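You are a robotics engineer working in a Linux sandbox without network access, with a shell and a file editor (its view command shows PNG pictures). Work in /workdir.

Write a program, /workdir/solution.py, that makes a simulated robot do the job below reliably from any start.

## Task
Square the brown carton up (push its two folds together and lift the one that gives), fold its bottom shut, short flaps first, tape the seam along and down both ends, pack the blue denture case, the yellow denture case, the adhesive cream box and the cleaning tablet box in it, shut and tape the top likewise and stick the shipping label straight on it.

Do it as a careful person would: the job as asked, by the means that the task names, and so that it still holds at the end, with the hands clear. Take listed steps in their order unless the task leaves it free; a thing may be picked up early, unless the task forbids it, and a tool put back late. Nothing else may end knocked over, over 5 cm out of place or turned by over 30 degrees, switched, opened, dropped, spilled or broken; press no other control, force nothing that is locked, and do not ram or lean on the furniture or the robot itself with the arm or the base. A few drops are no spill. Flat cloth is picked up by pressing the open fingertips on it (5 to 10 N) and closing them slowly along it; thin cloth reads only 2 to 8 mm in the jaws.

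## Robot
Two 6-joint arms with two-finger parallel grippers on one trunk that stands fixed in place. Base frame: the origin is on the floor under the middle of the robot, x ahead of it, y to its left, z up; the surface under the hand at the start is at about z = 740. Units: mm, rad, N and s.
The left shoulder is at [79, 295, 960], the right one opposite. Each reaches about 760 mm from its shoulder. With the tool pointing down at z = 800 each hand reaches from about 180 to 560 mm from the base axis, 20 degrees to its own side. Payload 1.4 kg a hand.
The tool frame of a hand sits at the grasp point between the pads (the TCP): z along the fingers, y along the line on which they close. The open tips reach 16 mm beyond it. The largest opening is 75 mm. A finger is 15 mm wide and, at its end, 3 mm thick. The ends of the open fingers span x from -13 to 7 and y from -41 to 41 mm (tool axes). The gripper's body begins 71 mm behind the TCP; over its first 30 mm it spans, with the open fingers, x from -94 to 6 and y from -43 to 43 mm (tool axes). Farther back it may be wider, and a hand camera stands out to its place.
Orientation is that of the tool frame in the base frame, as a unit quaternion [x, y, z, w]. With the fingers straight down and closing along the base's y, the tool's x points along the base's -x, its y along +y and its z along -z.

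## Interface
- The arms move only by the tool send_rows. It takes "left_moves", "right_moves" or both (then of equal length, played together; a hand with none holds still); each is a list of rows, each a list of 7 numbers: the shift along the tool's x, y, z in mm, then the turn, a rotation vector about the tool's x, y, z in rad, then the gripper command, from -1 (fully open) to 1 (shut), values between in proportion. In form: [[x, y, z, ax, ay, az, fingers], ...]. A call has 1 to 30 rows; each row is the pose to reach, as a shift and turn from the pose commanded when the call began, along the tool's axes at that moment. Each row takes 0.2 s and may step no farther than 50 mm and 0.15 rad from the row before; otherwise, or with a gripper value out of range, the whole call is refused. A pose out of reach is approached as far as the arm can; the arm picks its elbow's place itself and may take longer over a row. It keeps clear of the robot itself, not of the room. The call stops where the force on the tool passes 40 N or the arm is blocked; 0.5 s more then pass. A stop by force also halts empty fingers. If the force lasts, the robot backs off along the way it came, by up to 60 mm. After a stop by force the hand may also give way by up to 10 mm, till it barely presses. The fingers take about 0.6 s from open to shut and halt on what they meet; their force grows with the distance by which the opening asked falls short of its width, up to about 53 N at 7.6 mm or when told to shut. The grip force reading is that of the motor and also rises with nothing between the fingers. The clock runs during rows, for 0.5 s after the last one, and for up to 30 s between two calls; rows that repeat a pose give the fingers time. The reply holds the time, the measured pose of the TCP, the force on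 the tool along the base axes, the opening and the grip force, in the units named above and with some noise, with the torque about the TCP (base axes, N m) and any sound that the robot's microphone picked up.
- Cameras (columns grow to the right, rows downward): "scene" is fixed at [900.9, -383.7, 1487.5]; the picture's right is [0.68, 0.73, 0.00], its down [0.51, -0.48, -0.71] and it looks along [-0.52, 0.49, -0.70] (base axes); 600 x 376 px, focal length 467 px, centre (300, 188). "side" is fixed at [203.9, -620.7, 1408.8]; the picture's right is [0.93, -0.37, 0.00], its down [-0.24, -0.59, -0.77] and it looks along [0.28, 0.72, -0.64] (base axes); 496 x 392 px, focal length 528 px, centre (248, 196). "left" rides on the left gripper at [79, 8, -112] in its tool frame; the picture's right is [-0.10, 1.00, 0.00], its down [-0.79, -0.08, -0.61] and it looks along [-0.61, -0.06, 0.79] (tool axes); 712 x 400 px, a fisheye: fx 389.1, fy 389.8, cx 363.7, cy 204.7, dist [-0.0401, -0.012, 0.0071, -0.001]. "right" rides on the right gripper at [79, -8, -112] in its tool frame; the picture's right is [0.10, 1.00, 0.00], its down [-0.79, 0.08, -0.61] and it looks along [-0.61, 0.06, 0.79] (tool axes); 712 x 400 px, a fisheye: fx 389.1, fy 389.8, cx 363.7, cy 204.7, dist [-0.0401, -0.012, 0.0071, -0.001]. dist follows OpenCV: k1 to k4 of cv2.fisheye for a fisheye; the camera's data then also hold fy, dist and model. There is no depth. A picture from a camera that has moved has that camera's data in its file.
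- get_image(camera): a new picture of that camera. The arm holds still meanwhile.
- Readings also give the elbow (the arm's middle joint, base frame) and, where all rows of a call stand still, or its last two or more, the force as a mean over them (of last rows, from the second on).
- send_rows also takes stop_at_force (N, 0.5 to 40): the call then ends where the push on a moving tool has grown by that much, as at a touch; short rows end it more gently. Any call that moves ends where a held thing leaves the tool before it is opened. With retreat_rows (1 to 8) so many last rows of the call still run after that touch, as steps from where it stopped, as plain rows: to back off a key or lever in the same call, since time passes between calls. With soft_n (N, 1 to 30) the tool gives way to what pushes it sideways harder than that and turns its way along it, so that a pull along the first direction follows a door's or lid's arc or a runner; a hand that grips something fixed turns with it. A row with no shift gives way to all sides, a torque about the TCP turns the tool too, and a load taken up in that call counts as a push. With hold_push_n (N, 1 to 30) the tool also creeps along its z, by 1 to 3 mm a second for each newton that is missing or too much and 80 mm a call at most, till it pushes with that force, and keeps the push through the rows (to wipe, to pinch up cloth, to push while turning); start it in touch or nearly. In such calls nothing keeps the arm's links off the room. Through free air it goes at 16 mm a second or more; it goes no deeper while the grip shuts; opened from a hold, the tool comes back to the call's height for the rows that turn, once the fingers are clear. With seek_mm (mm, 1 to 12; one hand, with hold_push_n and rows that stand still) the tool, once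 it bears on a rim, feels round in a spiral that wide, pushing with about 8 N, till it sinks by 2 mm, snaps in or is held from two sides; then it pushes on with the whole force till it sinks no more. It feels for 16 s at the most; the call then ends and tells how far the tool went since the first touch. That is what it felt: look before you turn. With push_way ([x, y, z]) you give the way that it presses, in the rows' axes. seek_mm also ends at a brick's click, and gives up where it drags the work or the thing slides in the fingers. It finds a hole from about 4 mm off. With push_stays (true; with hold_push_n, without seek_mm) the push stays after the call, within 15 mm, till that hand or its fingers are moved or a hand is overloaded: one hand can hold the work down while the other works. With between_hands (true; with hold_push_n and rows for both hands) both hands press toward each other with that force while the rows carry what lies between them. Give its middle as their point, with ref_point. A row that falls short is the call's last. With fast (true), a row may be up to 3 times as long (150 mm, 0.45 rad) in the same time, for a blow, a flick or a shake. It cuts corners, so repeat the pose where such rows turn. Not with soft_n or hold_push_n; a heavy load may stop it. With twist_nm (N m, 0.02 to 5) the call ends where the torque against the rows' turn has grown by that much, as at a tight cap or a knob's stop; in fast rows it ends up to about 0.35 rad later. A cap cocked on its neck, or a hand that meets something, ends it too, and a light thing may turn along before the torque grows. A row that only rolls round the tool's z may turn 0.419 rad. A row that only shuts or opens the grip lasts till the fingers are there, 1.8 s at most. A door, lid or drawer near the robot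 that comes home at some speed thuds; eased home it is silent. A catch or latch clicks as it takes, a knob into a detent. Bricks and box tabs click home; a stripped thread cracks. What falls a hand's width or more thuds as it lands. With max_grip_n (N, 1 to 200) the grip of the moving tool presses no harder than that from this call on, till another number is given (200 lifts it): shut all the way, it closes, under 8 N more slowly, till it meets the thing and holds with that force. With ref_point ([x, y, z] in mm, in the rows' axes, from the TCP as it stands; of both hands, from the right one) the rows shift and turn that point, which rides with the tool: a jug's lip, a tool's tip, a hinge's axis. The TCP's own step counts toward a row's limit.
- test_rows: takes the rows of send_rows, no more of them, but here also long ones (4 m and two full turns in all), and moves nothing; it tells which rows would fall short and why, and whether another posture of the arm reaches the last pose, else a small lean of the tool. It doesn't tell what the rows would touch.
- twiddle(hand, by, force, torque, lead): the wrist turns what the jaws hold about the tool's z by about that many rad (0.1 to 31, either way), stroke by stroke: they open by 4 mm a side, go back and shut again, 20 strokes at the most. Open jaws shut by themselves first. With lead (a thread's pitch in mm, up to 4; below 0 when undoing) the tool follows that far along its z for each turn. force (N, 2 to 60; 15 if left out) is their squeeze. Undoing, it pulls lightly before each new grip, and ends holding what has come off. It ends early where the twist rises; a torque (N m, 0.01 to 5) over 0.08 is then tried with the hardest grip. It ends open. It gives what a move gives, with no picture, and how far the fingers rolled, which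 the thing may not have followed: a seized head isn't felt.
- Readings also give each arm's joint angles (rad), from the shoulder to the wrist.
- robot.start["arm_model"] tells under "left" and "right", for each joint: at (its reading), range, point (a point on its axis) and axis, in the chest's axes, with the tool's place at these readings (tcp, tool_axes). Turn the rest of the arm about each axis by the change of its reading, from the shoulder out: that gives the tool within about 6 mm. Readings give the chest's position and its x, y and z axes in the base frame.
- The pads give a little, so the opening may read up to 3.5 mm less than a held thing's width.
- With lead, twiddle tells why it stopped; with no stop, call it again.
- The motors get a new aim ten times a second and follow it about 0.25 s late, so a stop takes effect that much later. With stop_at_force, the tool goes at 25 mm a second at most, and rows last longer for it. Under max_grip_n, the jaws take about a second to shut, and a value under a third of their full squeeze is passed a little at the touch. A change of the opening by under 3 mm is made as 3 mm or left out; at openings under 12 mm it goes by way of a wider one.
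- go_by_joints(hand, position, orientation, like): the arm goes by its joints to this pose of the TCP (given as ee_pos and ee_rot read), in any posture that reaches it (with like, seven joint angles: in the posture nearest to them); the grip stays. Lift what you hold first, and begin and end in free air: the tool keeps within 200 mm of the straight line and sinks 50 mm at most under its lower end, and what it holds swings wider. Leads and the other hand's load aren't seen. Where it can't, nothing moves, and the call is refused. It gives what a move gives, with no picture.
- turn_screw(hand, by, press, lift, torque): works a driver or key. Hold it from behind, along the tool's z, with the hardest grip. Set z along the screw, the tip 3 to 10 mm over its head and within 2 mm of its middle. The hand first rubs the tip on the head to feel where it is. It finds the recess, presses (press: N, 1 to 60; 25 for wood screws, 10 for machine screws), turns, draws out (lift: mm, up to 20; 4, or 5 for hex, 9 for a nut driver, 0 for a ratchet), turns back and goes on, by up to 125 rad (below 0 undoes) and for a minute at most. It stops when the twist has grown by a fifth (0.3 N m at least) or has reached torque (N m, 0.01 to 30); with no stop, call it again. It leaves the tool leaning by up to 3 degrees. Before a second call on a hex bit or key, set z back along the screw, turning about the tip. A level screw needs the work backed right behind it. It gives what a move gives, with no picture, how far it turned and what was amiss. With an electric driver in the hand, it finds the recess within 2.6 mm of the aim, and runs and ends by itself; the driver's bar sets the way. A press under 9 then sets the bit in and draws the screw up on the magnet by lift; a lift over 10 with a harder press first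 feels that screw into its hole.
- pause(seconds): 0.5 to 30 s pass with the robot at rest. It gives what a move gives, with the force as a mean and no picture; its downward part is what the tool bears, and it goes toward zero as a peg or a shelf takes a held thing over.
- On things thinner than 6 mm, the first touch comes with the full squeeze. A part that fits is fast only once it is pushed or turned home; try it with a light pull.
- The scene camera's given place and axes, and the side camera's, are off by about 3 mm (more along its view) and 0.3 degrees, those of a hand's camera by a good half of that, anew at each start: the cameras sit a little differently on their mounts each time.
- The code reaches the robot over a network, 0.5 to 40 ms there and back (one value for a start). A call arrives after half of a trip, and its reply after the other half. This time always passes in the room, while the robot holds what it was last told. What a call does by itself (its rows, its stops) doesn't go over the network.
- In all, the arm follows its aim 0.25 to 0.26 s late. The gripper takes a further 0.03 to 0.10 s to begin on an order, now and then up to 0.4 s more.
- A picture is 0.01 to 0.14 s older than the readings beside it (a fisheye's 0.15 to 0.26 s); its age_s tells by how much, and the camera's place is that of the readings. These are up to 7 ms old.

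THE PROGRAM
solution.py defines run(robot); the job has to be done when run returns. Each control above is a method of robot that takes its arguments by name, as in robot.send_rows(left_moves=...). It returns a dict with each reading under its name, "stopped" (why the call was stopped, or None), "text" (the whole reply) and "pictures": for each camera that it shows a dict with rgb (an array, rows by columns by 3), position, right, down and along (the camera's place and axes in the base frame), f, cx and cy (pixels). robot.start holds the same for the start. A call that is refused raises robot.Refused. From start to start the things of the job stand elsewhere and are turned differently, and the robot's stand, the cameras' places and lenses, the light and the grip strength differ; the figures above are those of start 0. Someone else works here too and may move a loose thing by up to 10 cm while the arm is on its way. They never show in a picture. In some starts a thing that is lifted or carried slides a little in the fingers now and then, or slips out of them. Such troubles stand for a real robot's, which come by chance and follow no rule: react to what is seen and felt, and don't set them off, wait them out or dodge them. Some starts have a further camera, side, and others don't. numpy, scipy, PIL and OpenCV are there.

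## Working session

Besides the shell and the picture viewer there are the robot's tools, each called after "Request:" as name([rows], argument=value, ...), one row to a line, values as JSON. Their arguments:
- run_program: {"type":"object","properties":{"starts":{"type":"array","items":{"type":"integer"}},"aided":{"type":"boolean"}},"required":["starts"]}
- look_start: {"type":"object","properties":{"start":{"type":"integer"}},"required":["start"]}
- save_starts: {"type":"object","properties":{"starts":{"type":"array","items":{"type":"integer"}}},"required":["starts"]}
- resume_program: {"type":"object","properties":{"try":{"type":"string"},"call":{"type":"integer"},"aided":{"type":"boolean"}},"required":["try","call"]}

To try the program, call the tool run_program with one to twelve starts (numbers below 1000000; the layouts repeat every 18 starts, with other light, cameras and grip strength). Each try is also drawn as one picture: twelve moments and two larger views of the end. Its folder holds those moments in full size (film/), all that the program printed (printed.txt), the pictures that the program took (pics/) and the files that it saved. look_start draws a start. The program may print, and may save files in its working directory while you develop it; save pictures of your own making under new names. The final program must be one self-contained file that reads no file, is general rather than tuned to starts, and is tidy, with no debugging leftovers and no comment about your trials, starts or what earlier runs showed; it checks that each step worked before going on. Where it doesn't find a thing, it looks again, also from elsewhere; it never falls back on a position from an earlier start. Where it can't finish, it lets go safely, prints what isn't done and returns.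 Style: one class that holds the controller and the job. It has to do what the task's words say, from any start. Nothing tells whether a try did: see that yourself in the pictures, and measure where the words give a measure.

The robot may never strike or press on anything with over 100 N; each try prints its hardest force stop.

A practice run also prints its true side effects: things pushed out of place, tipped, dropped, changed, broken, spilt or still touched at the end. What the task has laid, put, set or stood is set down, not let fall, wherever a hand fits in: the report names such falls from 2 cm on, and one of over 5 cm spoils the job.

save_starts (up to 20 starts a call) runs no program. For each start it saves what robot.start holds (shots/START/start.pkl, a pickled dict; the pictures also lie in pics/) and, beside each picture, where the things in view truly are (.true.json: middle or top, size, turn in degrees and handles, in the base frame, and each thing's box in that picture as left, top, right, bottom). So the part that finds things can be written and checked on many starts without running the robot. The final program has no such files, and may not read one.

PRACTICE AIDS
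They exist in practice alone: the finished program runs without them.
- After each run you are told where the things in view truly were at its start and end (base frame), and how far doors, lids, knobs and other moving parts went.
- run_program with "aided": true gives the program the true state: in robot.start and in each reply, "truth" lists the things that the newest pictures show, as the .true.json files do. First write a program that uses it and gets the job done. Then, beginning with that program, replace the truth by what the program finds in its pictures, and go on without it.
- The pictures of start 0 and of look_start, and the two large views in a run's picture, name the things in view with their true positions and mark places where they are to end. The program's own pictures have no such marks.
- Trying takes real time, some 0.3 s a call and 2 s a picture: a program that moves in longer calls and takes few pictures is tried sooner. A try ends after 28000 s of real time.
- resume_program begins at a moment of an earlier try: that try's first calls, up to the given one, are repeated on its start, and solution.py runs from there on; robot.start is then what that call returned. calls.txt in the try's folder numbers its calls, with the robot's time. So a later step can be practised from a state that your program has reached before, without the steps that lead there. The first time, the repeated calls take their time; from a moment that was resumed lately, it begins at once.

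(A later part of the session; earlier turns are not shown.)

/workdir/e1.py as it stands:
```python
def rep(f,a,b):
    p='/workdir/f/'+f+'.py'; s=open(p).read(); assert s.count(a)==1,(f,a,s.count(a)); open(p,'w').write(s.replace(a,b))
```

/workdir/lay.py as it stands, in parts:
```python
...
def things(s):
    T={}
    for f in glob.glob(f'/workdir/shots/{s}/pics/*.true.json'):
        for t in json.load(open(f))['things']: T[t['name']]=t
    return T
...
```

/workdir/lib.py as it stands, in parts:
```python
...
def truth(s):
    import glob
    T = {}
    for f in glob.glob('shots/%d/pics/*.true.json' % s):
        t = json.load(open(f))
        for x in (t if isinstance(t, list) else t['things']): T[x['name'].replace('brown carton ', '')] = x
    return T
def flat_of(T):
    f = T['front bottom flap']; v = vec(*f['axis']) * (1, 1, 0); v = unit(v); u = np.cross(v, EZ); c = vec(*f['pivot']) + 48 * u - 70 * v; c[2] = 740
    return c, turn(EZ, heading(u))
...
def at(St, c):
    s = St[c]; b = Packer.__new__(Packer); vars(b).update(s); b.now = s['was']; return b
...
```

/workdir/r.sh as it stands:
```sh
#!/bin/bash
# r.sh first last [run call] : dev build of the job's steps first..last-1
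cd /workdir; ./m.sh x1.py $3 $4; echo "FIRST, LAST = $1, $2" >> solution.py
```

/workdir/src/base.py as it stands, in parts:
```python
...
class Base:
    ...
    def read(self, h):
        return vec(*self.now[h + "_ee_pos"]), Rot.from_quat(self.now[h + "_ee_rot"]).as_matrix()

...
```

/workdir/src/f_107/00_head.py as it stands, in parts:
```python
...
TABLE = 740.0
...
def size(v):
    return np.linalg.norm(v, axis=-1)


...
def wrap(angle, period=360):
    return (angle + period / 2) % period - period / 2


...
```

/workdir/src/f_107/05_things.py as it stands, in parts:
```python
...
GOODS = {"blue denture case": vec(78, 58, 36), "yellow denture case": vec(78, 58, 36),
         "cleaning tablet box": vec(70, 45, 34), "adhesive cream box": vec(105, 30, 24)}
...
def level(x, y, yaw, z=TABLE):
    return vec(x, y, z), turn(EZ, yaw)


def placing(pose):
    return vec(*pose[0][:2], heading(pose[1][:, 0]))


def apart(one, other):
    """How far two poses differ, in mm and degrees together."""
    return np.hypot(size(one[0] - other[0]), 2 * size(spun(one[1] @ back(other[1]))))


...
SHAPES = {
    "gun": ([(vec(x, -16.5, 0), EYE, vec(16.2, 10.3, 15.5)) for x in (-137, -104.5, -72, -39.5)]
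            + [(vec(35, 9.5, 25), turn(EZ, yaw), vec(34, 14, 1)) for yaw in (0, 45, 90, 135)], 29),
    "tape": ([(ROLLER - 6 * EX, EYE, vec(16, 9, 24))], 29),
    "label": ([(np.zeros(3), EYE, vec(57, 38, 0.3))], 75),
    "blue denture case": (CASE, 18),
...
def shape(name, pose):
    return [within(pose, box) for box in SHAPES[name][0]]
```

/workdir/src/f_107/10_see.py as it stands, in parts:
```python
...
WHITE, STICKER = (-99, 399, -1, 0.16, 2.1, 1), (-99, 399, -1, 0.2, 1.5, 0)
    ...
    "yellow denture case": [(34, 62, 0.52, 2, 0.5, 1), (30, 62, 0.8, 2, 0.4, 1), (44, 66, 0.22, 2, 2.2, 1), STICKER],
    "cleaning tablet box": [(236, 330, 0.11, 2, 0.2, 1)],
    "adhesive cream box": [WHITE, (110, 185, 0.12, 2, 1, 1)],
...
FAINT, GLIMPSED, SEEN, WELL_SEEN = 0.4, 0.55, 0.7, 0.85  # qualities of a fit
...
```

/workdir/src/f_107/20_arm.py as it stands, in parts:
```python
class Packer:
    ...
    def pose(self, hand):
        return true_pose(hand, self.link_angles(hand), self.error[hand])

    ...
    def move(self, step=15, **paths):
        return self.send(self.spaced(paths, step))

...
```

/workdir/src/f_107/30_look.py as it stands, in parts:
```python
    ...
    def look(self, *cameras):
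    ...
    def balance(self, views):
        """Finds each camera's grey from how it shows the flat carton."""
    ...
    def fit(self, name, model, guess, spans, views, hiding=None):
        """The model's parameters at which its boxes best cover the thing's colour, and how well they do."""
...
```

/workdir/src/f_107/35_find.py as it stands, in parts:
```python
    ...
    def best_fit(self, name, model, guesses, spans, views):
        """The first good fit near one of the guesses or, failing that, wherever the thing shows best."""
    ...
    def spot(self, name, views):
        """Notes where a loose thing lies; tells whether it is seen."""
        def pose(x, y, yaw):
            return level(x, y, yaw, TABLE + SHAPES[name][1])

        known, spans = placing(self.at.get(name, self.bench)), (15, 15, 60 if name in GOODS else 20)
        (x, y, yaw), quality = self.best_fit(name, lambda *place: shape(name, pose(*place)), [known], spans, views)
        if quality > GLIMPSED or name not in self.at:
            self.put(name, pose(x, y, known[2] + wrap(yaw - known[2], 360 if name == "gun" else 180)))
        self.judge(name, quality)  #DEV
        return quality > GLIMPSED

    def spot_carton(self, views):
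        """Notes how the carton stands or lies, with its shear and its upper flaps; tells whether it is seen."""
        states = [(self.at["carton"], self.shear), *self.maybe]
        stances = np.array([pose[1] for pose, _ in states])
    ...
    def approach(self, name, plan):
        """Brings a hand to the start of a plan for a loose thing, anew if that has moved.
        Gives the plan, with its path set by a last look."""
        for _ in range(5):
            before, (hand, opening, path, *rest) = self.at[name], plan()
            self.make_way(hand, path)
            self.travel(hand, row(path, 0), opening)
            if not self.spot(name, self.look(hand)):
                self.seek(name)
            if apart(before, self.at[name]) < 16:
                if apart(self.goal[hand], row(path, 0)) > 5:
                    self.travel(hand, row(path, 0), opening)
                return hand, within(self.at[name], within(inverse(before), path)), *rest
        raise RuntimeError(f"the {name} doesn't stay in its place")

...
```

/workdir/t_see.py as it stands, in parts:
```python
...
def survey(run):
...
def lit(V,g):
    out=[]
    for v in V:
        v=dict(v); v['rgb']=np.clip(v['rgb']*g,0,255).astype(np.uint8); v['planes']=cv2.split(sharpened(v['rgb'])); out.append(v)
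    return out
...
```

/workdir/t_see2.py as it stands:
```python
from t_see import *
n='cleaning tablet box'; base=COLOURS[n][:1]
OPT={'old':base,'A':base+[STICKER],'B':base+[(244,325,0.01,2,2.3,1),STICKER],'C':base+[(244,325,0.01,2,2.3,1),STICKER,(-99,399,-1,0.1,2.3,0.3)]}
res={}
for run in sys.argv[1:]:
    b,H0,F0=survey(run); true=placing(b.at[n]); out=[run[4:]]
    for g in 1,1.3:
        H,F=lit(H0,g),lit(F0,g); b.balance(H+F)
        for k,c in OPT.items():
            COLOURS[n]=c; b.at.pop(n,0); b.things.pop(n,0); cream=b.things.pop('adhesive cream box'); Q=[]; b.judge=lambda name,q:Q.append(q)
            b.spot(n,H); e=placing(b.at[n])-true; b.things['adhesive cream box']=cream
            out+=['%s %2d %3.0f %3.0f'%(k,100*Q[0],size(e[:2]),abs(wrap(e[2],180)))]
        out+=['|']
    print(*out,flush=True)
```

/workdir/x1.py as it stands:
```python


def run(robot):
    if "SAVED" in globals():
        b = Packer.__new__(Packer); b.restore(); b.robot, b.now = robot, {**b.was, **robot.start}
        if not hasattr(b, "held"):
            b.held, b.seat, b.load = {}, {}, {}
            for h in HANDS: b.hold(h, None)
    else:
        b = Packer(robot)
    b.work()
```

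```bash
cd /workdir; cat f/20_arm.py
```

```text
class Packer:
    """The controller of both arms, and the job."""

    def __init__(self, robot):
        self.robot, self.now = robot, robot.start
        self.home = {hand: self.angles(hand) for hand in HANDS}
        # How the arms and cameras are off from what they read.
        self.error = {hand: arm_error(hand, self.home[hand]) for hand in HANDS}
        self.mount = {hand: within(inverse(chain(hand, self.home[hand])[0]), camera_pose(self.now["pictures"][hand]))
                      for hand in HANDS}
        self.offset = {camera: np.zeros(3) for camera in self.now["pictures"] if camera not in HANDS}
        if NOSIDE: self.offset.pop("side", 0)  #DEV
        self.grey = {}
        # Each hand's last command, and the true pose that it aims at.
        self.sent = {hand: self.reading(hand) for hand in HANDS}
        self.goal = {hand: self.pose(hand) for hand in HANDS}
        self.opening = {hand: min(self.now[hand + "_opening"], 75) for hand in HANDS}
        # What leads the command past the goal: corrections, the joints' friction, a push, and a force across that.
        self.bias = {hand: np.zeros(6) for hand in HANDS}
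        self.drag = {hand: np.zeros(6) for hand in HANDS}
        self.push = {hand: (np.zeros(3), TIP) for hand in HANDS}
        self.rub = {hand: np.zeros(3) for hand in HANDS}
        self.held, self.seat, self.carried, self.weight = {}, {}, {}, {}
        # The things' poses and boxes; what is in and on the carton, its flaps' angles, and how far it is out of square.
        self.at, self.things = {}, {}
        self.load, self.upper, self.lower, self.shear = {}, np.zeros(4), np.zeros(4), -88
        self.maybe = []  # how else the carton may lie, if the last move failed
        self.bench = self.carton_home = self.station = level(420, 110, 0)
        self.gun_home, self.higher, self.heard = None, 1, ""
        for hand in HANDS:
            self.hold(hand, None)

    # The arms

    def call(self, name, **arguments):
        self.now = {**self.now, **getattr(self.robot, name)(**arguments)}
        self.heard += "".join(line for line in self.now["text"].splitlines() if line.startswith("heard"))
        self.noted(name, arguments)  #DEV

    def reading(self, hand):
        return vec(*self.now[hand + "_ee_pos"]), Rotation.from_quat(self.now[hand + "_ee_rot"]).as_matrix()

    def angles(self, hand):
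        return deg(np.delete(self.now[hand + "_joint angles"], 2))

    def lag(self, hand):
        return solve(hand, self.sent[hand])[0] - self.angles(hand)

    def link_angles(self, hand):
        """The motors' angles, less what the gears give under the load."""
        lag = self.lag(hand)
        return self.angles(hand) - 0.04 * lag - vec(0.12, 0, 0, 0, 0, 0) * np.tanh(10 * lag)

    def pose(self, hand):
        return true_pose(hand, self.link_angles(hand), self.error[hand])

    def point(self, hand, spot=TIP):
        return within(self.pose(hand), (spot, EYE))[0]

    def behind(self, hand):
        return size(self.pose(hand)[0] - self.goal[hand][0])

    def torque(self, hand, q, load):
        return apply(jacobian(hand, q, load[1])[..., :3], load[0])

    def resume(self, hand):
        """Makes the pose where the hand stands its command again."""
        place, axes = self.sent[hand] = self.reading(hand)
        orientation = Rotation.from_matrix(axes).as_quat()
        with contextlib.suppress(self.robot.Refused):
            self.call("go_by_joints", hand=hand, position=place.tolist(), orientation=orientation.tolist())
        self.goal[hand], self.bias[hand] = self.pose(hand), np.zeros(6)

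    def command(self, hand, path):
        """The joint angles to ask for, led past the path by as much as friction and loads hold the arm back."""
        q, drags = motor_angles(hand, joined(self.goal[hand], path), self.error[hand])[0], []
        for change in np.diff(q, axis=0):
            self.drag[hand] = np.clip(self.drag[hand] + change / 0.2, -1, 1)
            drags.append(self.drag[hand])
        loads = self.weight[hand], (self.push[hand][0] + self.rub[hand], self.push[hand][1])
        torque = sum(self.torque(hand, q, load) for load in loads)
        lead = self.bias[hand] + (torque + 0.75 * friction(q, torque) * (drags[:1] + drags)) / STIFFNESS
        lead += times(np.linspace(1, 0, len(q)) ** 2, solve(hand, self.sent[hand])[0] - q[0] - lead[0])
        self.goal[hand] = row(path, -1)
        return np.clip(q + lead, JOINT_LOW + 0.3, JOINT_HIGH - 0.3)

    def send(self, paths, **options):
        """Plays the paths' rows; tells whether nothing stopped them."""
        commands = {hand: self.command(hand, path) for hand, path in paths.items()}
        counts = np.max([strides(chain(hand, q)[0], 45, 8) for hand, q in commands.items()], 0).astype(int) + 1
        marks = np.concatenate([k + np.arange(1, n + 1) / n for k, n in enumerate(counts)])
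        for part in np.array_split(marks, -(-len(marks) // 30)):
            moves = {}
            for hand, q in commands.items():
                path = chain(hand, vec(*(np.interp(part, np.arange(len(q)), joint) for joint in q.T)))[0]
                place, axes = within(inverse(self.sent[hand]), path)
                fingers = np.full(len(part), 1 - self.opening[hand] / 37.5)
                moves[hand + "_moves"] = np.c_[place, rad(spun(axes)), fingers].tolist()
                self.sent[hand] = row(path, -1)
            self.call("send_rows", **moves, **options)
            if self.now["stopped"] or "out of reach" in self.now["text"]:
                let_go = "left the tool" in self.now["text"]
                for hand in HANDS if self.now["stopped"] else paths:
                    self.resume(hand)
                reached = sum(size(rows(path)[0] - self.goal[hand][0]) for hand, path in paths.items()).argmin()
                rest = {hand: row(path, slice(reached, None)) for hand, path in paths.items()}
                return let_go and self.send(rest, **options)
        return True

    def spaced(self, paths, step):
        """The paths from the hands' goals on, with equal numbers of rows at most one step apart."""
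        count = max(len(rows(path)[0]) for path in paths.values())
        ways = {hand: joined(self.goal[hand], row(path, np.minimum(np.arange(count), len(rows(path)[0]) - 1)))
                for hand, path in paths.items()}
        steps = np.max([strides(way, step, min(step / 2.5, 7)) for way in ways.values()], 0).astype(int) + 1
        leg, share = np.repeat(np.arange(count), steps), np.concatenate([np.arange(1, n + 1) / n for n in steps])
        return {hand: between(row(way, leg), row(way, leg + 1), share) for hand, way in ways.items()}

    def move(self, step=15, **paths):
        return self.send(self.spaced(paths, step))

    def correct(self, hand):
        """Leads the arm on by what it still lacks of its goal; while it pushes, only by a force across the push."""
        q, (force, spot) = self.link_angles(hand), self.push[hand]
        lack = motor_angles(hand, self.goal[hand], self.error[hand])[0] - q
        if force.any():
            motion, plane = jacobian(hand, q, spot)[:, :3], np.linalg.svd(force[None])[2][1:]
            motion = motion @ plane.T
            compliance = motion.T @ (motion / STIFFNESS[:, None])
            rub = plane @ self.rub[hand] + 0.7 * np.linalg.solve(compliance, lack @ motion)
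            self.rub[hand] = rub @ plane / max(1, size(rub) / 12)
        else:
            torque = STIFFNESS * (self.bias[hand] + 0.8 * lack)
            self.bias[hand] = torque / max(1, *np.abs(torque / MOST_TORQUE)) / STIFFNESS

    def settle(self, *hands, rounds=2):
        for _ in range(rounds):
            for hand in hands:
                self.correct(hand)
            self.send({hand: self.goal[hand] for hand in hands})

    def follow(self, step=8, **paths):
        """Goes along the paths row by row, and corrects the arms after each. It ends where one is held back."""
        paths = self.spaced(paths, step)
        for k in range(len(next(iter(paths.values()))[0])):
            if not self.send({hand: row(path, k) for hand, path in paths.items()}) or max(map(self.behind, paths)) > 25:
                say("BLOCKED", self.calls, *map(self.behind, paths))  #DEV
                if getattr(self, "strict", 0) and "truth" in self.now and type(self.robot).__name__ != "Fake": self.show("", "lr"); self.peek(); raise SystemError("blocked")  #DEV
                return False
            for hand in paths:
                self.correct(hand)
        return True

    def press(self, hand, force, spot=TIP):
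        self.push[hand], self.rub[hand] = (np.array(force, float), spot), self.rub[hand] * np.any(force)

    def relax(self, *hands):
        for hand in hands:
            self.push[hand], self.rub[hand], self.bias[hand] = (np.zeros(3), TIP), np.zeros(3), np.zeros(6)

    def give_way(self, hand, most):
        """Takes the command back to the hand, if something holds that back by more than the most."""
        if self.behind(hand) > most:
            say("GIVEWAY", self.calls, self.behind(hand))  #DEV
            self.move(**{hand: self.pose(hand)})

    def jaws(self, hand, opening, **options):
        self.opening[hand] = opening
        self.send({hand: row(self.goal[hand], [0] * 5)}, **options)
        return self.now[hand + "_opening"]

    def hold(self, hand, name, seat=(np.zeros(3), EYE)):
        """Notes what the hand carries, and how that sits in it."""
        self.held[hand], self.seat[hand], self.things[name] = name, seat, []
        self.carried[hand] = np.c_[spheres_at(seat, BULKS[name])]
        self.weight[hand] = GUN_WEIGHT * (name == "gun") * EZ, within(seat, (18 * EX, EYE))[0]

    def grips(self, hand):
        return self.now[hand + "_opening"] > 12

    def holding(self, hand, path):
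        """The tool's path that takes what it carries along that path."""
        return within(path, inverse(self.seat[hand]))

    def lay(self, hand, pose):
        """Sets what the hand carries down on the table."""
        name, grip = self.held[hand], self.holding(hand, pose)
        way = shifted(grip, vec(*way_out(name, pose), vec(70, 62, 4)))
        self.travel(hand, row(way, 0))
        self.follow(15, **{hand: row(way, [1, 2])})
        self.hold(hand, None)
        self.relax(hand)
        self.move(5, **{hand: grip})
        self.jaws(hand, min(self.now[hand + "_opening"] + 34, 75), max_grip_n=200)
        self.move(**{hand: withdrawn(grip, 70)})
        self.put(name, pose)

    # Keeping clear

    def spheres(self, hand, path, opening=0, laden=True):
        """Spheres that cover the arm and its load along a path, the fingertips first, and its margin to the limits."""
        path = rows(path)
        q, margin = motor_angles(hand, path, self.error[hand])
        finger = FINGER + (0, opening / 2, 0, 0)
        fingers = np.stack([finger, finger * (1, -1, 1, 1)], 1).reshape(-1, 4)
        tool = np.vstack([fingers, PALM] + [self.carried[hand]] * laden)
        _, axes, (shoulder, elbow, fourth, wrist) = chain(hand, q + self.error[hand][:6])
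        forearm = -230 * (axes @ turn(EY, -q[..., 3]))[..., 2]
        arm = [(wrist - 62 * axes[..., 0], 42), ((wrist + fourth) / 2 - 45 * axes[..., 0], 30),
               (elbow, 67), (0.4 * shoulder + 0.6 * elbow, 38)]
        arm += [(fourth + share * forearm, 43) for share in np.linspace(0, 1, 5)]
        links = np.stack([centre for centre, _ in arm], -2) + self.error[hand][6:9]
        centres = np.concatenate([path[0][..., None, :] + tool[:, :3] @ back(path[1]), links], -2)
        return centres, np.r_[tool[:, 3], [radius for _, radius in arm]], margin

    def standing(self, hand):
        return self.spheres(hand, self.goal[hand], self.opening[hand])

    def room(self, *without):
        return TRUNK + [box for name, boxes in self.things.items() if name not in without for box in boxes]

    def put(self, name, pose):
        self.at[name], self.things[name] = pose, [within(pose, box) for box in HULLS[name]]

    def put_carton(self, pose, upper=None):
        """Notes where the carton is, and how the flaps at the end that its z points to stand."""
        self.upper = self.upper if upper is None else vec(*upper)
        below = 48 + 70 * cos(self.lower.min())
        half = vec(97 + 70 * abs(sin(self.shear)), 3 + 70 * cos(self.shear), 24 + below / 2)
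        bulk = within(pose, (vec(0, 0, 24 - below / 2), EYE, half))
        self.at["carton"], self.things["carton"] = pose, [bulk, *panels(pose, self.shear, self.upper)[1::3]]

    def gaps(self, spheres, boxes, arms=(), table=TABLE):
        """For each pose, the least distance from the limits, the table, the boxes and other arms."""
        return least(2.5 * spheres[2] - 5, (spheres[0][..., 2] - spheres[1]).min(-1) - table,
                     *(box_gap(spheres, box).min(-1) for box in boxes), *(sphere_gap(spheres, arm) - 6 for arm in arms))

    def slant_gaps(self, spheres, *boxes):
        """The same for boxes that the fingertips touch: near the tips, a small distance counts for more."""
        share = np.clip(size(spheres[0] - spheres[0][..., :4, :].mean(-2, keepdims=True)) / 150, 0.05, 1)
        return least(*((box_gap(spheres, box) / share)[..., TIP_SPHERES:].min(-1) for box in boxes))

    def plan_pair(self, arm, *bounds):
        """For each hand, the parameters at which arm gives it the best score, with its spheres clear of the other's."""
        ways, others = {}, []
        for hand in HANDS * 2:
            def score(*way):
                spheres, own = arm(hand, *way)
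                return own + least(30, *(sphere_gap(spheres, other).min(-1) for other in others)) - 30

            ways[hand], _ = search(score, *bounds, crowd=64)
            others = [arm(hand, *ways[hand][:, None, None])[0]]
            say("pair", hand, ways[hand], search.best)  #DEV
        return ways

    def travel(self, hand, pose, opening=None, tries=2):
        """Goes through free air, along a curve of the joints that keeps clear of everything."""
        opening = self.opening[hand] if opening is None else opening
        boxes, other = self.room(), [self.standing(OTHER[hand])]
        first, last = motor_angles(hand, joined(self.goal[hand], pose), self.error[hand])[0]

        def curve(bulge, count=int(24 + abs(last - first).max() / 6)):
            t, bulge = np.linspace(0, 1, count)[:, None], vec(*bulge)
            q = first + (last - first) * t + 3 * t * (1 - t) * ((1 - t) * bulge[..., :6] + t * bulge[..., 6:])
            return true_pose(hand, np.clip(q, JOINT_LOW, JOINT_HIGH), self.error[hand])

        def score(*bulge):
            path = curve(bulge)
            gaps = self.gaps(self.spheres(hand, path, max(opening, self.opening[hand])), boxes, other)
            run = np.cumsum(size(np.diff(path[0], axis=-2, prepend=path[0][..., :1, :])), -1)
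            wanted = least(35, gaps[..., :1] + run / 4, gaps[..., -1:] + (run[..., -1:] - run) / 4)
            cost = np.abs(vec(*bulge)).sum((-1, -2)) / 25 + run[..., -1] / 100
            return ((gaps - wanted) * 50 / (wanted.clip(5) + 15)).min(-1) - cost

        bulge, best = np.zeros(12), score(*np.zeros((12, 1, 1)))[0]
        for reach in (20, 45, 80):
            if best < -9 - reach / 10:
                wider = search(score, *[(-reach, reach)] * 12, crowd=48, rounds=10)
                bulge, best = max((bulge, best), wider, key=lambda found: found[1])
        G = self.gaps(self.spheres(hand, curve(bulge, 61), opening), boxes, other); say("travel", hand, round(best), vec(G[0], G.min(), G[-1]).round()) if best < -30 or G[-1] < -3 or G.min() < min(G[0], G[-1], 15) - 3 else 0  #DEV
        if best < -100 or self.gaps(self.spheres(hand, pose, opening), boxes, other) < -25:
            raise RuntimeError(f"the {hand} arm finds no way")
        self.relax(hand)
        self.opening[hand] = opening
        path = curve(bulge, 201)
        pace = (self.gaps(self.spheres(hand, path, opening), boxes, other)[1:] / 35).clip(0.35, 1)
        spent = np.cumsum(strides(path, 28, 6) / pace + 0.015)
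        marks = np.searchsorted(spent, np.linspace(0, spent[-1], int(spent[-1]) + 1)[1:]) + 1
        self.send({hand: row(path, marks)})
        self.give_way(hand, 45)
        if apart(self.goal[hand], pose) > 30:
            if tries == 1:
                raise RuntimeError(f"the {hand} arm is stopped on its way")
            self.travel(hand, pose, tries=tries - 1)

    def travel_both(self, poses, opening):
        def gap(hand):
            return sphere_gap(self.spheres(hand, poses[hand], opening), self.standing(OTHER[hand])).min()

        first = max(HANDS, key=gap)
        self.make_way(first, poses[first])
        for hand in first, OTHER[first]:
            self.travel(hand, poses[hand], opening)

    def make_way(self, hand, path, *avoid):
        """Takes the other hand aside if it is near this one's path, the way there, or those spheres."""
        ends = motor_angles(hand, joined(self.goal[hand], row(path, 0)), self.error[hand])[0]
        midway = true_pose(hand, np.linspace(*ends, 5)[2:4], self.error[hand])
        avoid = *avoid, self.spheres(hand, joined(midway, path), 45)
        if min(sphere_gap(all_of(spheres), self.standing(OTHER[hand])).min() for spheres in avoid) < 58:
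            self.watch(OTHER[hand], self.at["carton"][0], *avoid, far=450)
```

```bash
cd /workdir; cat e1.py | head -12; python3 - <<'EOF'
exec(open('/workdir/e1.py').read())
rep('10_see', '''    "cleaning tablet box": [(236, 330, 0.11, 2, 0.2, 1)],''', '''    "cleaning tablet box": [(236, 330, 0.11, 2, 0.2, 1), (244, 325, 0.03, 2, 2.3, 1), STICKER],''')
rep('35_find', '''        def pose(x, y, yaw):
            return level(x, y, yaw, TABLE + SHAPES[name][1])

        known, spans = placing(self.at.get(name, self.bench)), (15, 15, 60 if name in GOODS else 20)
        (x, y, yaw), quality = self.best_fit(name, lambda *place: shape(name, pose(*place)), [known], spans, views)
''', '''        def pose(x, y, yaw):
            return level(x, y, yaw, TABLE + SHAPES[name][1])

        def model(*place):
            return shape(name, pose(*place))

        known, spans = placing(self.at.get(name, self.bench)), (15, 15, 60 if name in GOODS else 20)
        (x, y, yaw), quality = self.best_fit(name, model, [known], spans, views)
        if name in GOODS and quality < WELL_SEEN:
            crosswise, better = self.fit(name, model, (x, y, yaw + 90), (25, 25, 20), views)
            if better > quality + 0.08:
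                (x, y, yaw), quality = crosswise, better
''')
rep('35_find', '''            if not self.spot(name, self.look(hand)):
''', '''            if not self.spot(name, self.look(hand)) or apart(before, self.at[name]) >= 16:
''')
EOF
./r.sh 0 11 >/dev/null 2>&1; sed -i "s/^OPT=.*/OPT={'new':COLOURS[n]}/; s/for g in 1,1.3/for g in 0.6,1,1.3,1.6/" t_see2.py; export OMP_NUM_THREADS=1; time python3 t_see2.py $(ls runs/*/poses.pkl | cut -d/ -f2); cat /tmp/rp_all.txt
```

```text
def rep(f,a,b):
    p='/workdir/f/'+f+'.py'; s=open(p).read(); assert s.count(a)==1,(f,a,s.count(a)); open(p,'w').write(s.replace(a,b))
start18 new 99   4   0 | new 99   3   0 | new 99   3   0 | new 98   3   1 |
start19 new 99   6   0 | new 99   6   0 | new 99   6   0 | new 99   6   0 |
start21 new 99   4   0 | new 99   4   0 | new 92  15  89 | new 91  18  86 |
start22 new 99   2   0 | new 99   1   0 | new 99   2   1 | new 99   2   0 |
start25 new 98   4   0 | new 98   4   0 | new 98   4   0 | new 98   4   1 |
start27 new 92   2   0 | new 91   2   0 | new 87   2   0 | new 83   2   0 |
start30 new 99   0   1 | new 99   0   1 | new 99   0   0 | new 94   0   1 |
start31 new 95   6   0 | new 95   6   0 | new 95   5   0 | new 87   5   0 |
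start33 new 99   3   0 | new 99   3   0 | new 99   3   1 | new 96   2   1 |
start18 new 99   5   0 | new 99   5   0 | new 99   4   0 | new 99   5   0 |
start19 new 99   5   0 | new 99   5   0 | new 99   5   0 | new 99   5   0 |
start20 new 99   0   0 | new 99   1   0 | new 99   1   0 | new 72   1   0 |
start21 new 99   3   0 | new 99   4   0 | new 99   4   0 | new 98   4   0 |
start22 new 99   2   0 | new 99   2   0 | new 99   2   1 | new 98   2   1 |
start24 new 99   1   0 | new 99   1   1 | new 99   1   0 | new 97   2   1 |
start33 new 99   3   0 | new 99   2   1 | new 99   3   0 | new 97   2   1 |
start19 new 99   5   0 | new 99   5   0 | new 99   5   0 | new 99   5   0 |
start21 new 99   4   0 | new 99   4   0 | new 98   4   1 | new 98   4   0 |
start23 new 98   3   1 | new 99   3   0 | new 98   3   0 | new 88   3   1 |
start24 new 98   1   0 | new 98   1   1 | new 98   1   0 | new 97   2   1 |
start26 new 99   4   1 | new 99   4   1 | new 99   3   0 | new 99   3   0 |
start28 new 99   1   1 | new 99   1   1 | new 99   1   1 | new 99   1   0 |
start19 new 99   5   0 | new 99   5   0 | new 99   5   0 | new 99   5   0 |
start23 new 98   4   0 | new 98   4   0 | new 98   4   0 | new 91   4   0 |
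start26 new 99   4   1 | new 99   3   1 | new 99   3   1 | new 99   3   1 |
start61 new 99   2   0 | new 99   2   0 | new 99   2   0 | new 99   1   0 |
start84 new 99   0   1 | new 99   0   0 | new 99   1   1 | new 95   0   1 |
start93 new 99   4   0 | new 99   4   0 | new 99   4   0 | new 98   4   0 |
start102 new 99   1   1 | new 99   2   0 | new 99   2   1 | new 99   1   0 |
start138 new 99   4   1 | new 99   5   0 | new 99   5   0 | new 71  11  11 |
start91 new 99   5   0 | new 99   5   0 | new 99   5   0 | new 74  10   2 |
start174 new 99   1   1 | new 99   1   1 | new 99   1   1 | new 76  12   6 |
start267 new 99   3   0 | new 99   3   0 | new 98   3   1 | new 98   4   0 |
start303 new 99   2   0 | new 99   2   0 | new 99   2   1 | new 99   2   1 |
start309 new 98   4   0 | new 98   4   1 | new 98   4   0 | new 95   7   1 |
start339 new 98   2   0 | new 99   2   0 | new 98   2   0 | new 69   3   1 |
107_start307 same 1167 calls, worst 0 left 0
107_start308 same 1037 calls, worst 0 left 0
107_start310 same 1103 calls, worst 0 left 0
107_start314 same 1033 calls, worst 0 left 0
107_start315 same 1122 calls, worst 0 left 0
107_start318 same 1020 calls, worst 0 left 0
real	4m5.053s
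user	3m58.079s
sys	0m3.396s
```

```bash
cd /workdir; python3 - <<'EOF'
exec(open('/workdir/e1.py').read())
rep('35_find', '''        if name in GOODS and quality < WELL_SEEN:
''', '''        if name in GOODS:
''')
rep('35_find', 'better > quality + 0.08', 'better > quality + 0.04')
rep('20_arm', '''        self.move(5, **{hand: grip})
''', '''        self.move(1, **{hand: grip})
''')
EOF
./r.sh 0 11 >/dev/null 2>&1; cat > t_see3.py <<'EOF'
from t_see import *
for run in sys.argv[1:]:
    b,H0,F0=survey(run); N=("label","gun",*GOODS); true={n:placing(b.at[n]) for n in N}; flat=b.at['carton']; T=truth(int(run.split('start')[1])%18)
    for g in 1,1.35:
        H,F=lit(H0,g),lit(F0,g); b.balance(H+F); out=[run[9:].rjust(3),'%.1f'%g]
        for n in N: b.at.pop(n,0); b.things.pop(n,0)
        b.things.pop('carton',0)
        f0=placing(flat_of(T)); f,q=b.fit('carton',flat_panels,f0+(10,-10,3),(35,35,8),H); out+=['flat %2d %2.0f %2.0f |'%(100*q,size((f-f0)[:2]),abs((f-f0)[2]))]
        for n in N:
            Q=[]; b.judge=lambda name,q:Q.append(q); b.spot(n,H); e=placing(b.at[n])-true[n]
            out+=['%s %2d %2.0f %2.0f |'%(n[:3],100*Q[0],size(e[:2]),abs(wrap(e[2],180)))]
        print(*out,flush=True)
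EOF
export OMP_NUM_THREADS=1; time python3 t_see3.py 107_start309 107_start339 083_start25 084_start33 091_start91 099_start267 091_start138 084_start24 086_start19 104_start303 083_start21 083_start27 083_start31 096_start174 084_start20; cat /tmp/rp_all.txt
```

```text
309 1.0 flat 98  2  0 | lab 95  4  0 | gun 98  2  0 | blu 99  3  1 | yel 99  3  1 | cle 98  4  0 | adh 99  3  0 |
309 1.4 flat 70  2  0 | lab 97  4  0 | gun 97  2  0 | blu 77  3  1 | yel 98  3  1 | cle 98  4  0 | adh 99  3  0 |
339 1.0 flat 96  2  0 | lab 94  3  1 | gun 97  5  1 | blu 98  3  1 | yel 97  2  2 | cle 99  2  0 | adh 98  2  0 |
339 1.4 flat 76  3  0 | lab 94  3  1 | gun 97  4  1 | blu 76  3  1 | yel 93  2  1 | cle 99  2  0 | adh 99  2  0 |
 25 1.0 flat 98  4  0 | lab 97  4  0 | gun 99 23  0 | blu 99  5  1 | yel 98  5  1 | cle 98  4  0 | adh 98  4  0 |
 25 1.4 flat 53  2  0 | lab 70  4  0 | gun 95 23  0 | blu 90  6  0 | yel 82  5  1 | cle 98  4  0 | adh 89  4  0 |
 33 1.0 flat 96  2  0 | lab 96  4  1 | gun 97  3  1 | blu 97  2  1 | yel 97  1  1 | cle 99  2  1 | adh 99  2  0 |
 33 1.4 flat 44 46  8 | lab 97  4  1 | gun 95  4  1 | blu 65  1  1 | yel 93  2  3 | cle 99  2  1 | adh 99  2  0 |
 91 1.0 flat 98  3  0 | lab 96  5  0 | gun 98 28  4 | blu 99  4  1 | yel 98  5  1 | cle 99  5  0 | adh 98  5  0 |
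 91 1.4 flat 69  3  0 | lab 96  5  0 | gun 98 27  4 | blu 94  4  1 | yel 96  5  0 | cle 99  5  0 | adh 98  4  0 |
267 1.0 flat 97  1  0 | lab 94  4  0 | gun 97  3  1 | blu 98  2  1 | yel 97  2  2 | cle 99  3  0 | adh 98  3  0 |
267 1.4 flat 79  1  0 | lab 96  4  0 | gun 96  4  1 | blu 73  2  1 | yel 95  2  2 | cle 98  3  1 | adh 99  3  0 |
138 1.0 flat 94  5  1 | lab 93  6  0 | gun 93 10  1 | blu 98  6  2 | yel 98  6  1 | cle 99  5  0 | adh 99  5  0 |
138 1.4 flat 68  5  0 | lab 96  5  0 | gun 93 10  1 | blu 90  6  4 | yel 97  5  1 | cle 98  4  1 | adh 99  5  0 |
 24 1.0 flat 99  1  0 | lab 95  1  0 | gun 98 34  1 | blu 99  3  3 | yel 99  1  1 | cle 99  1  1 | adh 99  1  0 |
 24 1.4 flat 84  1  0 | lab 95  1  0 | gun 98 34  1 | blu 95  3  3 | yel 98  0  1 | cle 99  1  0 | adh 99  1  0 |
 19 1.0 flat 98  4  0 | lab 97  6  0 | gun 98 28  3 | blu 99  4  1 | yel 97  5  1 | cle 99  5  0 | adh 98  4  0 |
 19 1.4 flat 98  4  0 | lab 98  6  0 | gun 98 28  3 | blu 99  5  2 | yel 99  5  1 | cle 99  5  0 | adh 98  4  0 |
303 1.0 flat 98  1  0 | lab 94  4  1 | gun 98  4  1 | blu 99  3  1 | yel 97  2  1 | cle 99  2  0 | adh 99  2  0 |
303 1.4 flat 95  1  0 | lab 95  4  1 | gun 98  4  1 | blu 97  3  1 | yel 98  2  1 | cle 99  2  0 | adh 99  2  0 |
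 21 1.0 flat 98  3  0 | lab 96  3  1 | gun 98  3  1 | blu 98  4  0 | yel 98  3  0 | cle 99  4  0 | adh 99  2  1 |
 21 1.4 flat 97  3  0 | lab 97  4  1 | gun 98  3  1 | blu 98  4  0 | yel 99  4  1 | cle 99  4  0 | adh 99  2  1 |
 27 1.0 flat 99  3  0 | lab 94  2  0 | gun 99  9  0 | blu 99  1  0 | yel 97  2  1 | cle 91  2  0 | adh 99  1  0 |
 27 1.4 flat 90  3  0 | lab 95  2  0 | gun 99  9  0 | blu 99  1  0 | yel 97  2  1 | cle 86  2  0 | adh 99  0  0 |
 31 1.0 flat 97  2  1 | lab 95  7  0 | gun 98 29  2 | blu 99  6  0 | yel 96  5  0 | cle 96  6  0 | adh 99  5  0 |
 31 1.4 flat 96  2  1 | lab 96  6  0 | gun 98 29  2 | blu 98  6  0 | yel 98  5  2 | cle 94  5  0 | adh 99  5  0 |
174 1.0 flat 94  2  0 | lab 94  1  0 | gun 93  7  2 | blu 99  1  2 | yel 97  0  0 | cle 99  1  1 | adh 99  1  0 |
174 1.4 flat 69  3  1 | lab 97  2  0 | gun 93  7  2 | blu 93  1  2 | yel 96  1  0 | cle 99  1  1 | adh 99  0  0 |
 20 1.0 flat 98  1  0 | lab 95  0  1 | gun 98 24  2 | blu 99  0  0 | yel 98  1  2 | cle 99  1  0 | adh 99  0  1 |
 20 1.4 flat 87  4  1 | lab 96  1  1 | gun 98 24  2 | blu 96  1  1 | yel 98  0  0 | cle 99  1  0 | adh 99  1  1 |
107_start307 same 1167 calls, worst 0 left 0
107_start308 same 1037 calls, worst 0 left 0
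107_start310 same 1103 calls, worst 0 left 0
107_start314 same 1033 calls, worst 0 left 0
107_start315 same 1122 calls, worst 0 left 0
107_start318 same 1020 calls, worst 0 left 0
107_start319 same 1147 calls, worst 0 left 0
107_start321 same 1054 calls, worst 0 left 0
real	4m52.495s
user	4m47.756s
sys	0m1.000s
```

```bash
cd /workdir; for s in 307 308 310 314 315 318 319 321 339; do echo "== $s L$((s%18))"; grep -E "TROUBLE|MISSED|BLOCKED|GIVEWAY|^fetch|^plan|TEXT.*(reach|stopped|thud|left the)|^travel" runs/107_start$s/dbg.txt | cut -c1-130 | tr '\n' ';' | sed 's/denture case//g; s/cleaning //g; s/adhesive //g; s/ box//g'; echo; grep -E "seen.* q([0-7][0-9]|[0-9]|-[0-9]+)$" runs/107_start$s/dbg.txt | tr '\n' ';' | sed 's/ *seen//g'; echo; done
```

```text
== 307 L1
plan yellow  left 4.6;plan yellow  left 5.0;plan blue  left -4.5;plan blue  left -4.5;fetch left 7.6;plan blue  left 11.2;plan tablet right -19.8;plan tablet right -17.3;fetch left 1.4;plan tablet right -0.7;plan tablet left -1.3;fetch left 12.0;plan tablet left -1.2;plan tablet left 12.0;plan cream right 12.0;

== 308 L2
travel left -31 [13. 13. 22.];plan tablet right 11.4;plan blue  left 6.6;plan yellow  left -10.9;plan yellow  left 10.5;plan cream right 12.0;
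 97 cleani q66; 532 cleani q75;
== 310 L4
plan yellow  right 5.9;plan tablet right 2.9;plan tablet right 1.4;fetch right 9.1;plan tablet right 12.0;plan blue  left -34.1;plan blue  left -34.1;fetch left 2.3;plan blue  left 11.7;plan cream right 9.8;TEXT 892 left hand out of reach, approached as far as the arm can: row 1 (row 1: the arm would meet the other arm; short by 3.0 mm;BLOCKED 893 0.0;
 94 cleani q46; 101 cleani q62; 578 cleani q66; 606 cleani q68; 713 carton q79; 716 adhesi q75;
== 314 L8
plan tablet left 11.8;plan yellow  left 11.0;plan blue  left 11.7;plan cream right 12.0;

== 315 L9
travel left -32 [12. 12. 29.];travel left -34 [35.  7. 11.];plan tablet right -8.2;plan tablet right -13.8;fetch right 9.2;plan tablet right 12.0;plan tablet right 12.0;plan blue  left -8.9;plan blue  left -8.9;fetch left 12.0;plan blue  left 11.7;plan yellow  left -27.4;plan yellow  left -27.4;fetch left 0.8;plan yellow  left 11.3;plan cream right 12.0;TEXT 891 stopped in row 1 (left hand): the held thing left the tool; the commanded pose is now the measured one;
 668 carton q78;
== 318 L12
plan tablet left 12.0;plan yellow  left 11.3;plan blue  left 10.6;plan cream right 10.6;travel left 0 [10. -5. -5.];
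 563 yellow q51; 627 carton q75;
== 319 L13
plan blue  left 4.8;plan blue  left 4.8;plan yellow  left -3.5;plan yellow  left -3.5;fetch left 6.8;plan yellow  left 10.7;plan tablet right -40.3;plan tablet right -17.9;fetch left 12.0;plan tablet right 12.0;plan cream right -2.3;plan cream right -10.9;fetch right -0.1;plan cream right 12.0;
 94 cleani q67; 569 carton q78; 604 yellow q65;
== 321 L15
TEXT 350 stopped in row 3 (left hand): the held thing left the tool; the commanded pose is now the measured one;plan yellow  left 8.8;plan yellow  left 10.3;plan blue  left 6.4;plan tablet right -17.6;plan tablet right 12.0;plan cream right 11.9;TEXT 645 stopped in row 9 (right hand): the held thing left the tool; the commanded pose is now the measured one;plan cream right 10.0;

== 339 L15
TEXT 173 stopped in row 1 (left hand): the force on the tool passed its limit at 40 N (the readings are from after the stop); the ;travel left -30 [13. 11. 12.];plan blue  left 6.3;plan yellow  left -6.4;plan yellow  left 10.3;plan yellow  left 11.3;plan tablet right 12.0;plan cream right 11.0;TEXT 799 stopped in row 3 (left hand): the force on the tool passed its limit at 40 N (the readings are from after the stop); the ;
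 95 cleani q76;
```

```bash
cd /workdir; sleep 200; cat /tmp/rp_all.txt | tail -n 2; for s in 323 336; do echo "== $s L$((s%18))"; grep -E "TROUBLE|MISSED|BLOCKED|GIVEWAY|^fetch|^plan|TEXT.*(reach|stopped|thud|left the)|^travel" runs/107_start$s/dbg.txt | cut -c1-130 | tr '\n' ';' | sed 's/denture case//g; s/cleaning //g; s/adhesive //g; s/ box//g'; echo; grep -E "seen.* q([0-7][0-9]|[0-9]|-[0-9]+)$" runs/107_start$s/dbg.txt | tr '\n' ';' | sed 's/ *seen//g'; echo; done; grep -B12 -A14 "TEXT 892" runs/107_start310/dbg.txt | cut -c1-200; cat final.sh; cat dry.sh
```

```text
107_start323 same 1138 calls, worst 0 left 0
107_start336 same 1068 calls, worst 0 left 0
== 323 L17
plan tablet right 11.6;plan yellow  right 3.2;plan yellow  right 7.2;STAGE 589 860s TROUBLE the yellow  doesn't go down;plan yellow  right 6.5;plan blue  left -7.6;plan blue  left -7.6;fetch left 4.5;plan blue  left -11.7;plan blue  left 0.2;fetch left 12.0;plan blue  left -20.7;plan blue  left -21.2;fetch left 4.6;plan blue  left -20.2;plan blue  left -20.2;fetch left 3.3;plan blue  right 11.7;plan cream right 10.7;
 94 cleani q75; 751 carton q77;
== 336 L12
BLOCKED 329 27.1;plan tablet left 12.0;MISSED 0.0;plan blue  left 11.3;plan yellow  left 11.2;plan tablet left 6.5;plan cream right 10.8;plan cream right 11.4;travel left 0 [10. -5. -5.];

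848 down |r [ 17.  21. 125.] e [ 0. -1.  2.] 1 F [-2. -1.  0.]
851 down |r [ 20.  49. 111.] e [ 0. -1.  1.] 0 F [ 0.  1. -1.]
854 down |r [21. 46. 97.] e [ 2.  7. 13.] 2 F [-1. -2. -3.]
858 down |r [19. 23. 56.] e [2. 3. 7.] 2 F [-2. -2. -7.]
860 hold |r [19. 18. 50.] e [2. 3. 4.] 2 F [ -1.   0. -11.]
  seen 866 carton q95
STAGE 866 1277s take gun
  seen 869 gun q94
874 at gun |l [-44. -16. -22.] e [0. 0. 1.] 0 F [0. 0. 0.]
STAGE 883 1302s tape
  held 891 0.6 q55 0.1 true x -1.4 roller 0.0
  seen 891 carton q92
TEXT 892 left hand out of reach, approached as far as the arm can: row 1 (row 1: the arm would meet the other arm; short by 3.0 mm and 0.0 rad)
BLOCKED 893 0.0
893 tape |l [-136.   24.   43.] e [0. 0. 0.] 0 F [ 0.  1. -1.]
895 tape |l [-122.    1.   13.] e [0. 1. 1.] 0 F [ 0. -1. -1.]
896 tape |l [-111.    2.    9.] e [ 0.  2. -3.] 0 F [0. 0. 0.]
rip897 897 tape |l [-108.    2.    9.] e [ 2.  2. -3.] 1 F [4. 1. 0.]
rip899 900 tape |l [-108.    0.   43.] e [2. 0. 1.] 0 F [ 4. -2. -2.]
901 tape |l [-114.   -2.   44.] e [-3. -2.  2.] 1 F [ 0. -1. -2.]
902 tape |l [-115.    1.   44.] e [ 3.  1. -4.] 1 F [ 0. -1. -1.]
904 tape |l [-112.    0.   71.] e [ 0.  0. -2.] 0 F [ 0. -1. -1.]
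906 tape |l [-85.   2.  72.] e [ 1.  2. -1.] 0 F [0. 0. 0.]
907 tape |l [-84.  -4.  71.] e [ 0. -4.  7.] 1 F [0. 0. 0.]
rip908 908 tape |l [-86.   1.  61.] e [-2.  1. -2.] 1 F [ 0.  1. -4.]
rip911 rip913 913 tape |l [-41.   2.  61.] e [-1.  2. -2.] 0 F [ 0.  0. -5.]
rip915 rip919 rip922 rip925 rip928 rip931 rip933 rip935 936 tape |l [85.  1. 62.] e [-1.  1. -1.] 0 F [ 0.  0. -6.]
#!/bin/bash
cd /workdir; cat f/0*.py f/1*.py f/2*.py f/[3-8]*.py | grep -v '#DEV' > final.py; printf '\n\ndef run(robot):\n    Packer(robot).work()\n' >> final.py; wc final.py
python3 - <<'P'
import ast,re,collections
s=open('/workdir/final.py').read(); t=ast.parse(s)
names=collections.Counter(re.findall(r'[A-Za-z_]\w*',s))
for n in ast.walk(t):
    if isinstance(n,ast.FunctionDef) and names[n.name]<2: print('unused',n.name)
loads={n.id for n in ast.walk(t) if isinstance(n,ast.Name) and isinstance(n.ctx,ast.Load)}|{n.attr for n in ast.walk(t) if isinstance(n,ast.Attribute) and isinstance(n.ctx,ast.Load)}
for n in ast.walk(t):
    if isinstance(n,ast.FunctionDef):
        if n.name not in loads: print('never loaded',n.name)
        L={m.id for m in ast.walk(n) if isinstance(m,ast.Name) and isinstance(m.ctx,ast.Load)}
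        S={m.id for m in ast.walk(n) if isinstance(m,ast.Name) and isinstance(m.ctx,ast.Store)}|{a.arg for a in n.args.args}
        if S-L-{'_','self'}: print(n.name,n.lineno,S-L-{'_','self'})
for n in t.body:
    if isinstance(n,ast.Assign):
        for m in ast.walk(n):
            if isinstance(m,ast.Name) and isinstance(m.ctx,ast.Store) and m.id not in loads: print('unused const',m.id)
print('longest',sorted(map(len,s.split('\n')))[-10:], sum(len(l)>140 for l in s.split('\n')), sum(len(l)>120 for l in s.split('\n')))
P
#!/bin/bash
# dry.sh first last layouts... : plans offline in a copy, output in dry/N.txt
cd /workdir; rm -rf /tmp/dry; mkdir -p /tmp/dry; cp solution.py lib.py fake.py t_dry.py bench.pkl /tmp/dry; ln -s /workdir/shots /tmp/dry/shots; cd /tmp/dry
a=$1; b=$2; shift; shift
echo $@ | tr ' ' '\n' | OMP_NUM_THREADS=1 OPENBLAS_NUM_THREADS=1 xargs -P ${P:-2} -I{} sh -c "nice python3 -c 'from t_dry import *; dry({}, $a, $b)' > /workdir/dry/{}.txt 2>&1"
```

```bash
cd /workdir; sed -n 84,190p f/60_gun.py; cat f/85_job.py
```

```text
    def taping_room(self, carton, swing):
        """How much room the gun and the left arm have along the seam."""
        gun, room = gun_on(carton, *np.vstack(list(SEAM.values())).T[:3], swing), self.room("carton")
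        arm = self.spheres("left", within(gun, gun_grip(1)), laden=False)
        return least(self.gaps(arm, room).min(-1), clearance(spheres_at(gun, GUN_SPHERES), room))

    def taping_place(self):
        """A place for the carton, at which the left hand can draw the gun over it and the right hand can hold it.
        Once the carton is packed, the place also leaves room to fetch the label."""
        room, high = self.room("carton"), self.at["carton"][0][2]
        grips = joined(*(within(self.at["gun"], gun_grip(facing)) for facing in (1, -1)))
        taking = all_of(self.spheres("left", grips, 55, laden=False))

        def score(x, y, yaw, swing, *peel):
            place = level(x, y, yaw, high)
            holding = across_seam(place, vec(15, 15, -15), vec(-30, 92, 14), vec(60, 50, 0), vec(58, 38, 38))
            holder = self.gaps(self.spheres("right", holding, 14), room).min(-1)
            gaps = vec(self.taping_room(place, swing) + 5, holder + 12, self.carton_room(x, y, yaw),
                       clearance(taking, [body(place, 100)])).clip(max=35)
            label = least(self.labelling_room(place, 35, *peel) - 5, 0) if peel else 0
            cramped = (425 - np.hypot(x - 60, y + 300)).clip(0) / 2 + (-45 - y).clip(0) / 3
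            unusual = np.hypot(x - 390, y - 40) / 20 + abs(yaw - 28) / 5 + abs(holder_skew(place)) / 1.5 + swing
            if len(x) == 1: say("   ", gaps[0], label, cramped[0])  #DEV
            return gaps.min(-1) + gaps.mean(-1) + label - (cramped + unusual)[:, 0]

        bounds = (300, 500), (-120, 260), (0, 45), (0, 12), *(LABEL_GRIPS if self.load else ())
        where, _ = search(score, *bounds, crowd=16 * len(bounds), rounds=14)
        say("station", where, search.best); score(*where[:, None, None])  #DEV
        return level(*where[:3], high)

    def tape(self):
        """Draws the gun up the near end, along the seam and down the far end, and tips it there to cut.
        Tells how often the tape was heard to run on each of the three."""
        def gun(*where):
            swings = np.arange(13)
            swing = np.argmax(least(self.taping_room(self.at["carton"], swings[:, None]), 10) - swings / 2)
            self.swing = swing  #DEV
            return self.holding("left", gun_on(self.at["carton"], *where, swing))

        def roll(part):
            self.heard, roller = "", within(self.seat["left"], (ROLLER, EYE))[0]
            for *where, along, up in SEAM[part]:
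                self.press("left", self.at["carton"][1] @ vec(along, 0, up), roller)
                self.follow(12 if along or up else 25, left=gun(*where))
                self.show("tape", "l", self.at["carton"])  #DEV
                if self.behind("left") > 40 or not self.grips("left"):
                    raise RuntimeError("the tape gun doesn't go along the seam")
            sounds.append(self.heard.replace("heard: ", "").replace("rip", "r").replace("snap", "S")); say("swing", self.swing) if self.swing and "end" in part else 0  #DEV
            return self.heard.count("rip")

        def bring():
            for _ in range(4):
                self.travel("left", gun(*SEAM["near end"][0][:3]))
                self.settle(*HANDS, rounds=1)
                views = self.look()
                if self.check_gun(views):
                    return self.spot_carton(views[1:])
                self.stage("REGRIP")  #DEV
                self.lay("left", self.at["gun"])
                self.take_gun(1)
            raise RuntimeError("the tape gun droops in the jaws")

        sounds = []  #DEV
        near = top = 0
        for spare in 2, 1, 0:
            bring()
            near += roll("near end")
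            reached = within(inverse(self.at["carton"]), (self.point("left", self.push["left"][1]), EYE))[0]
            shoved = np.clip(reached[0] - SEAM["near end"][-1][0], 0, 12)
            self.put_carton(within(self.at["carton"], (shoved * EX, EYE)))
            top += roll("near top")
            if top > 1 and near >= spare:
                break
            self.relax("left")
            self.move(left=gun(vec(-40, -40, -135), vec(64, 85, 85), 85))
        else:
            raise RuntimeError("the tape doesn't stick")
        self.lift_off()
        top += roll("top")
        self.move(right=across_seam(self.at["carton"], -15, vec(100, 14), vec(50, 25)))
        self.follow(12, right=across_seam(self.at["carton"], -15, 14, 3))
        self.press("right", -11 * EZ, HEEL)
        self.settle("right", rounds=1)
        self.spot_carton(self.look("right", *self.offset))
        far = roll("far end") + roll("cut")
        self.relax("left")
        self.move(left=gun(vec(114, 150, 150), vec(12, 12, 90), 58))
        self.lift_off()
        say("TAPED", " / ".join(sounds))  #DEV
        return vec(near, top, far)

    def close_end(self):
        """Shuts and tapes the upper end; goes over it again while tape is missing and more still sticks."""
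        laid = 0
        for _ in range(3):
            self.ready_gun()
            self.shut_end()
            self.stage("take gun")  #DEV
            self.take_gun(1)
            self.stage("tape")  #DEV
            more = self.tape()
            laid += more
            self.lay("left", self.at["gun"])
            self.seek("carton")
            if self.upper.min() > 70 and all(laid >= ((2, 10, 2) if more.any() else (1, 7, 1))):
                return self.put_carton(self.at["carton"], np.full(4, 90))
        raise RuntimeError("the tape doesn't hold")

    # The job

    def let_go(self):
        """Puts back what the hands carry, and draws them off what they touch."""
        self.relax(*HANDS)
        for hand in sorted(HANDS, key=lambda hand: not self.held[hand]):
            with contextlib.suppress(RuntimeError, self.robot.Refused):
                self.give_way(hand, 25)
                if self.held[hand] and self.grips(hand):
                    self.lay(hand, self.at[self.held[hand]])
                self.hold(hand, None)
                self.jaws(hand, max(self.opening[hand], 25), max_grip_n=200)
                if clearance(self.standing(hand), self.room()) < 20:
                    self.move(**{hand: shifted(withdrawn(self.goal[hand], vec(30, 70)), times(vec(4, 25), EZ))})

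    def achieve(self, step):
        """Does a step of the job, after a trouble anew from what is seen. Gives the first trouble if it fails."""
        troubles = []
        while len(troubles) < 4:
            try:
                if any(self.held.values()):
                    raise RuntimeError("a hand isn't free")
                if troubles and "carton" in self.at:
                    self.spot("gun", self.seek("carton"))
                return step()
            except Exception as trouble:
                if type(trouble) is not RuntimeError: import traceback; say("CRASH", traceback.format_exc())  #DEV
                self.stage("TROUBLE " + str(trouble)); self.peek()  #DEV
                troubles.append(trouble)
                self.let_go()
        return troubles[0]

    def work(self):
        steps = {
            "finding the things": self.get_bearings,
            "squaring the carton": self.square_up,
            "laying the tape gun ready": self.ready_gun,
            "standing the carton on end": self.stand_up,
            "nothing": lambda: None,  #DEV
            "shutting and taping its bottom": self.close_end,
            "turning it over": self.turn_over,
            "packing it": self.pack,
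            "shutting and taping its top": self.close_end,
            "sticking the label on": self.stick_label,
        }
        steps = dict(list(steps.items())[FIRST:LAST])  #DEV
        for k, step in enumerate(steps.values()):
            if trouble := self.achieve(step):
                print(f"Not done, as {trouble}:", ", ".join(list(steps)[k:]))
                self.stage("FAILED " + str(trouble))  #DEV
                break
        if LAST < 11: return self.stage("END")  #DEV
        if self.gun_home and (trouble := self.achieve(self.return_gun)):
            print(f"Not done, as {trouble}: putting the tape gun back")
        self.stage("END")  #DEV
```

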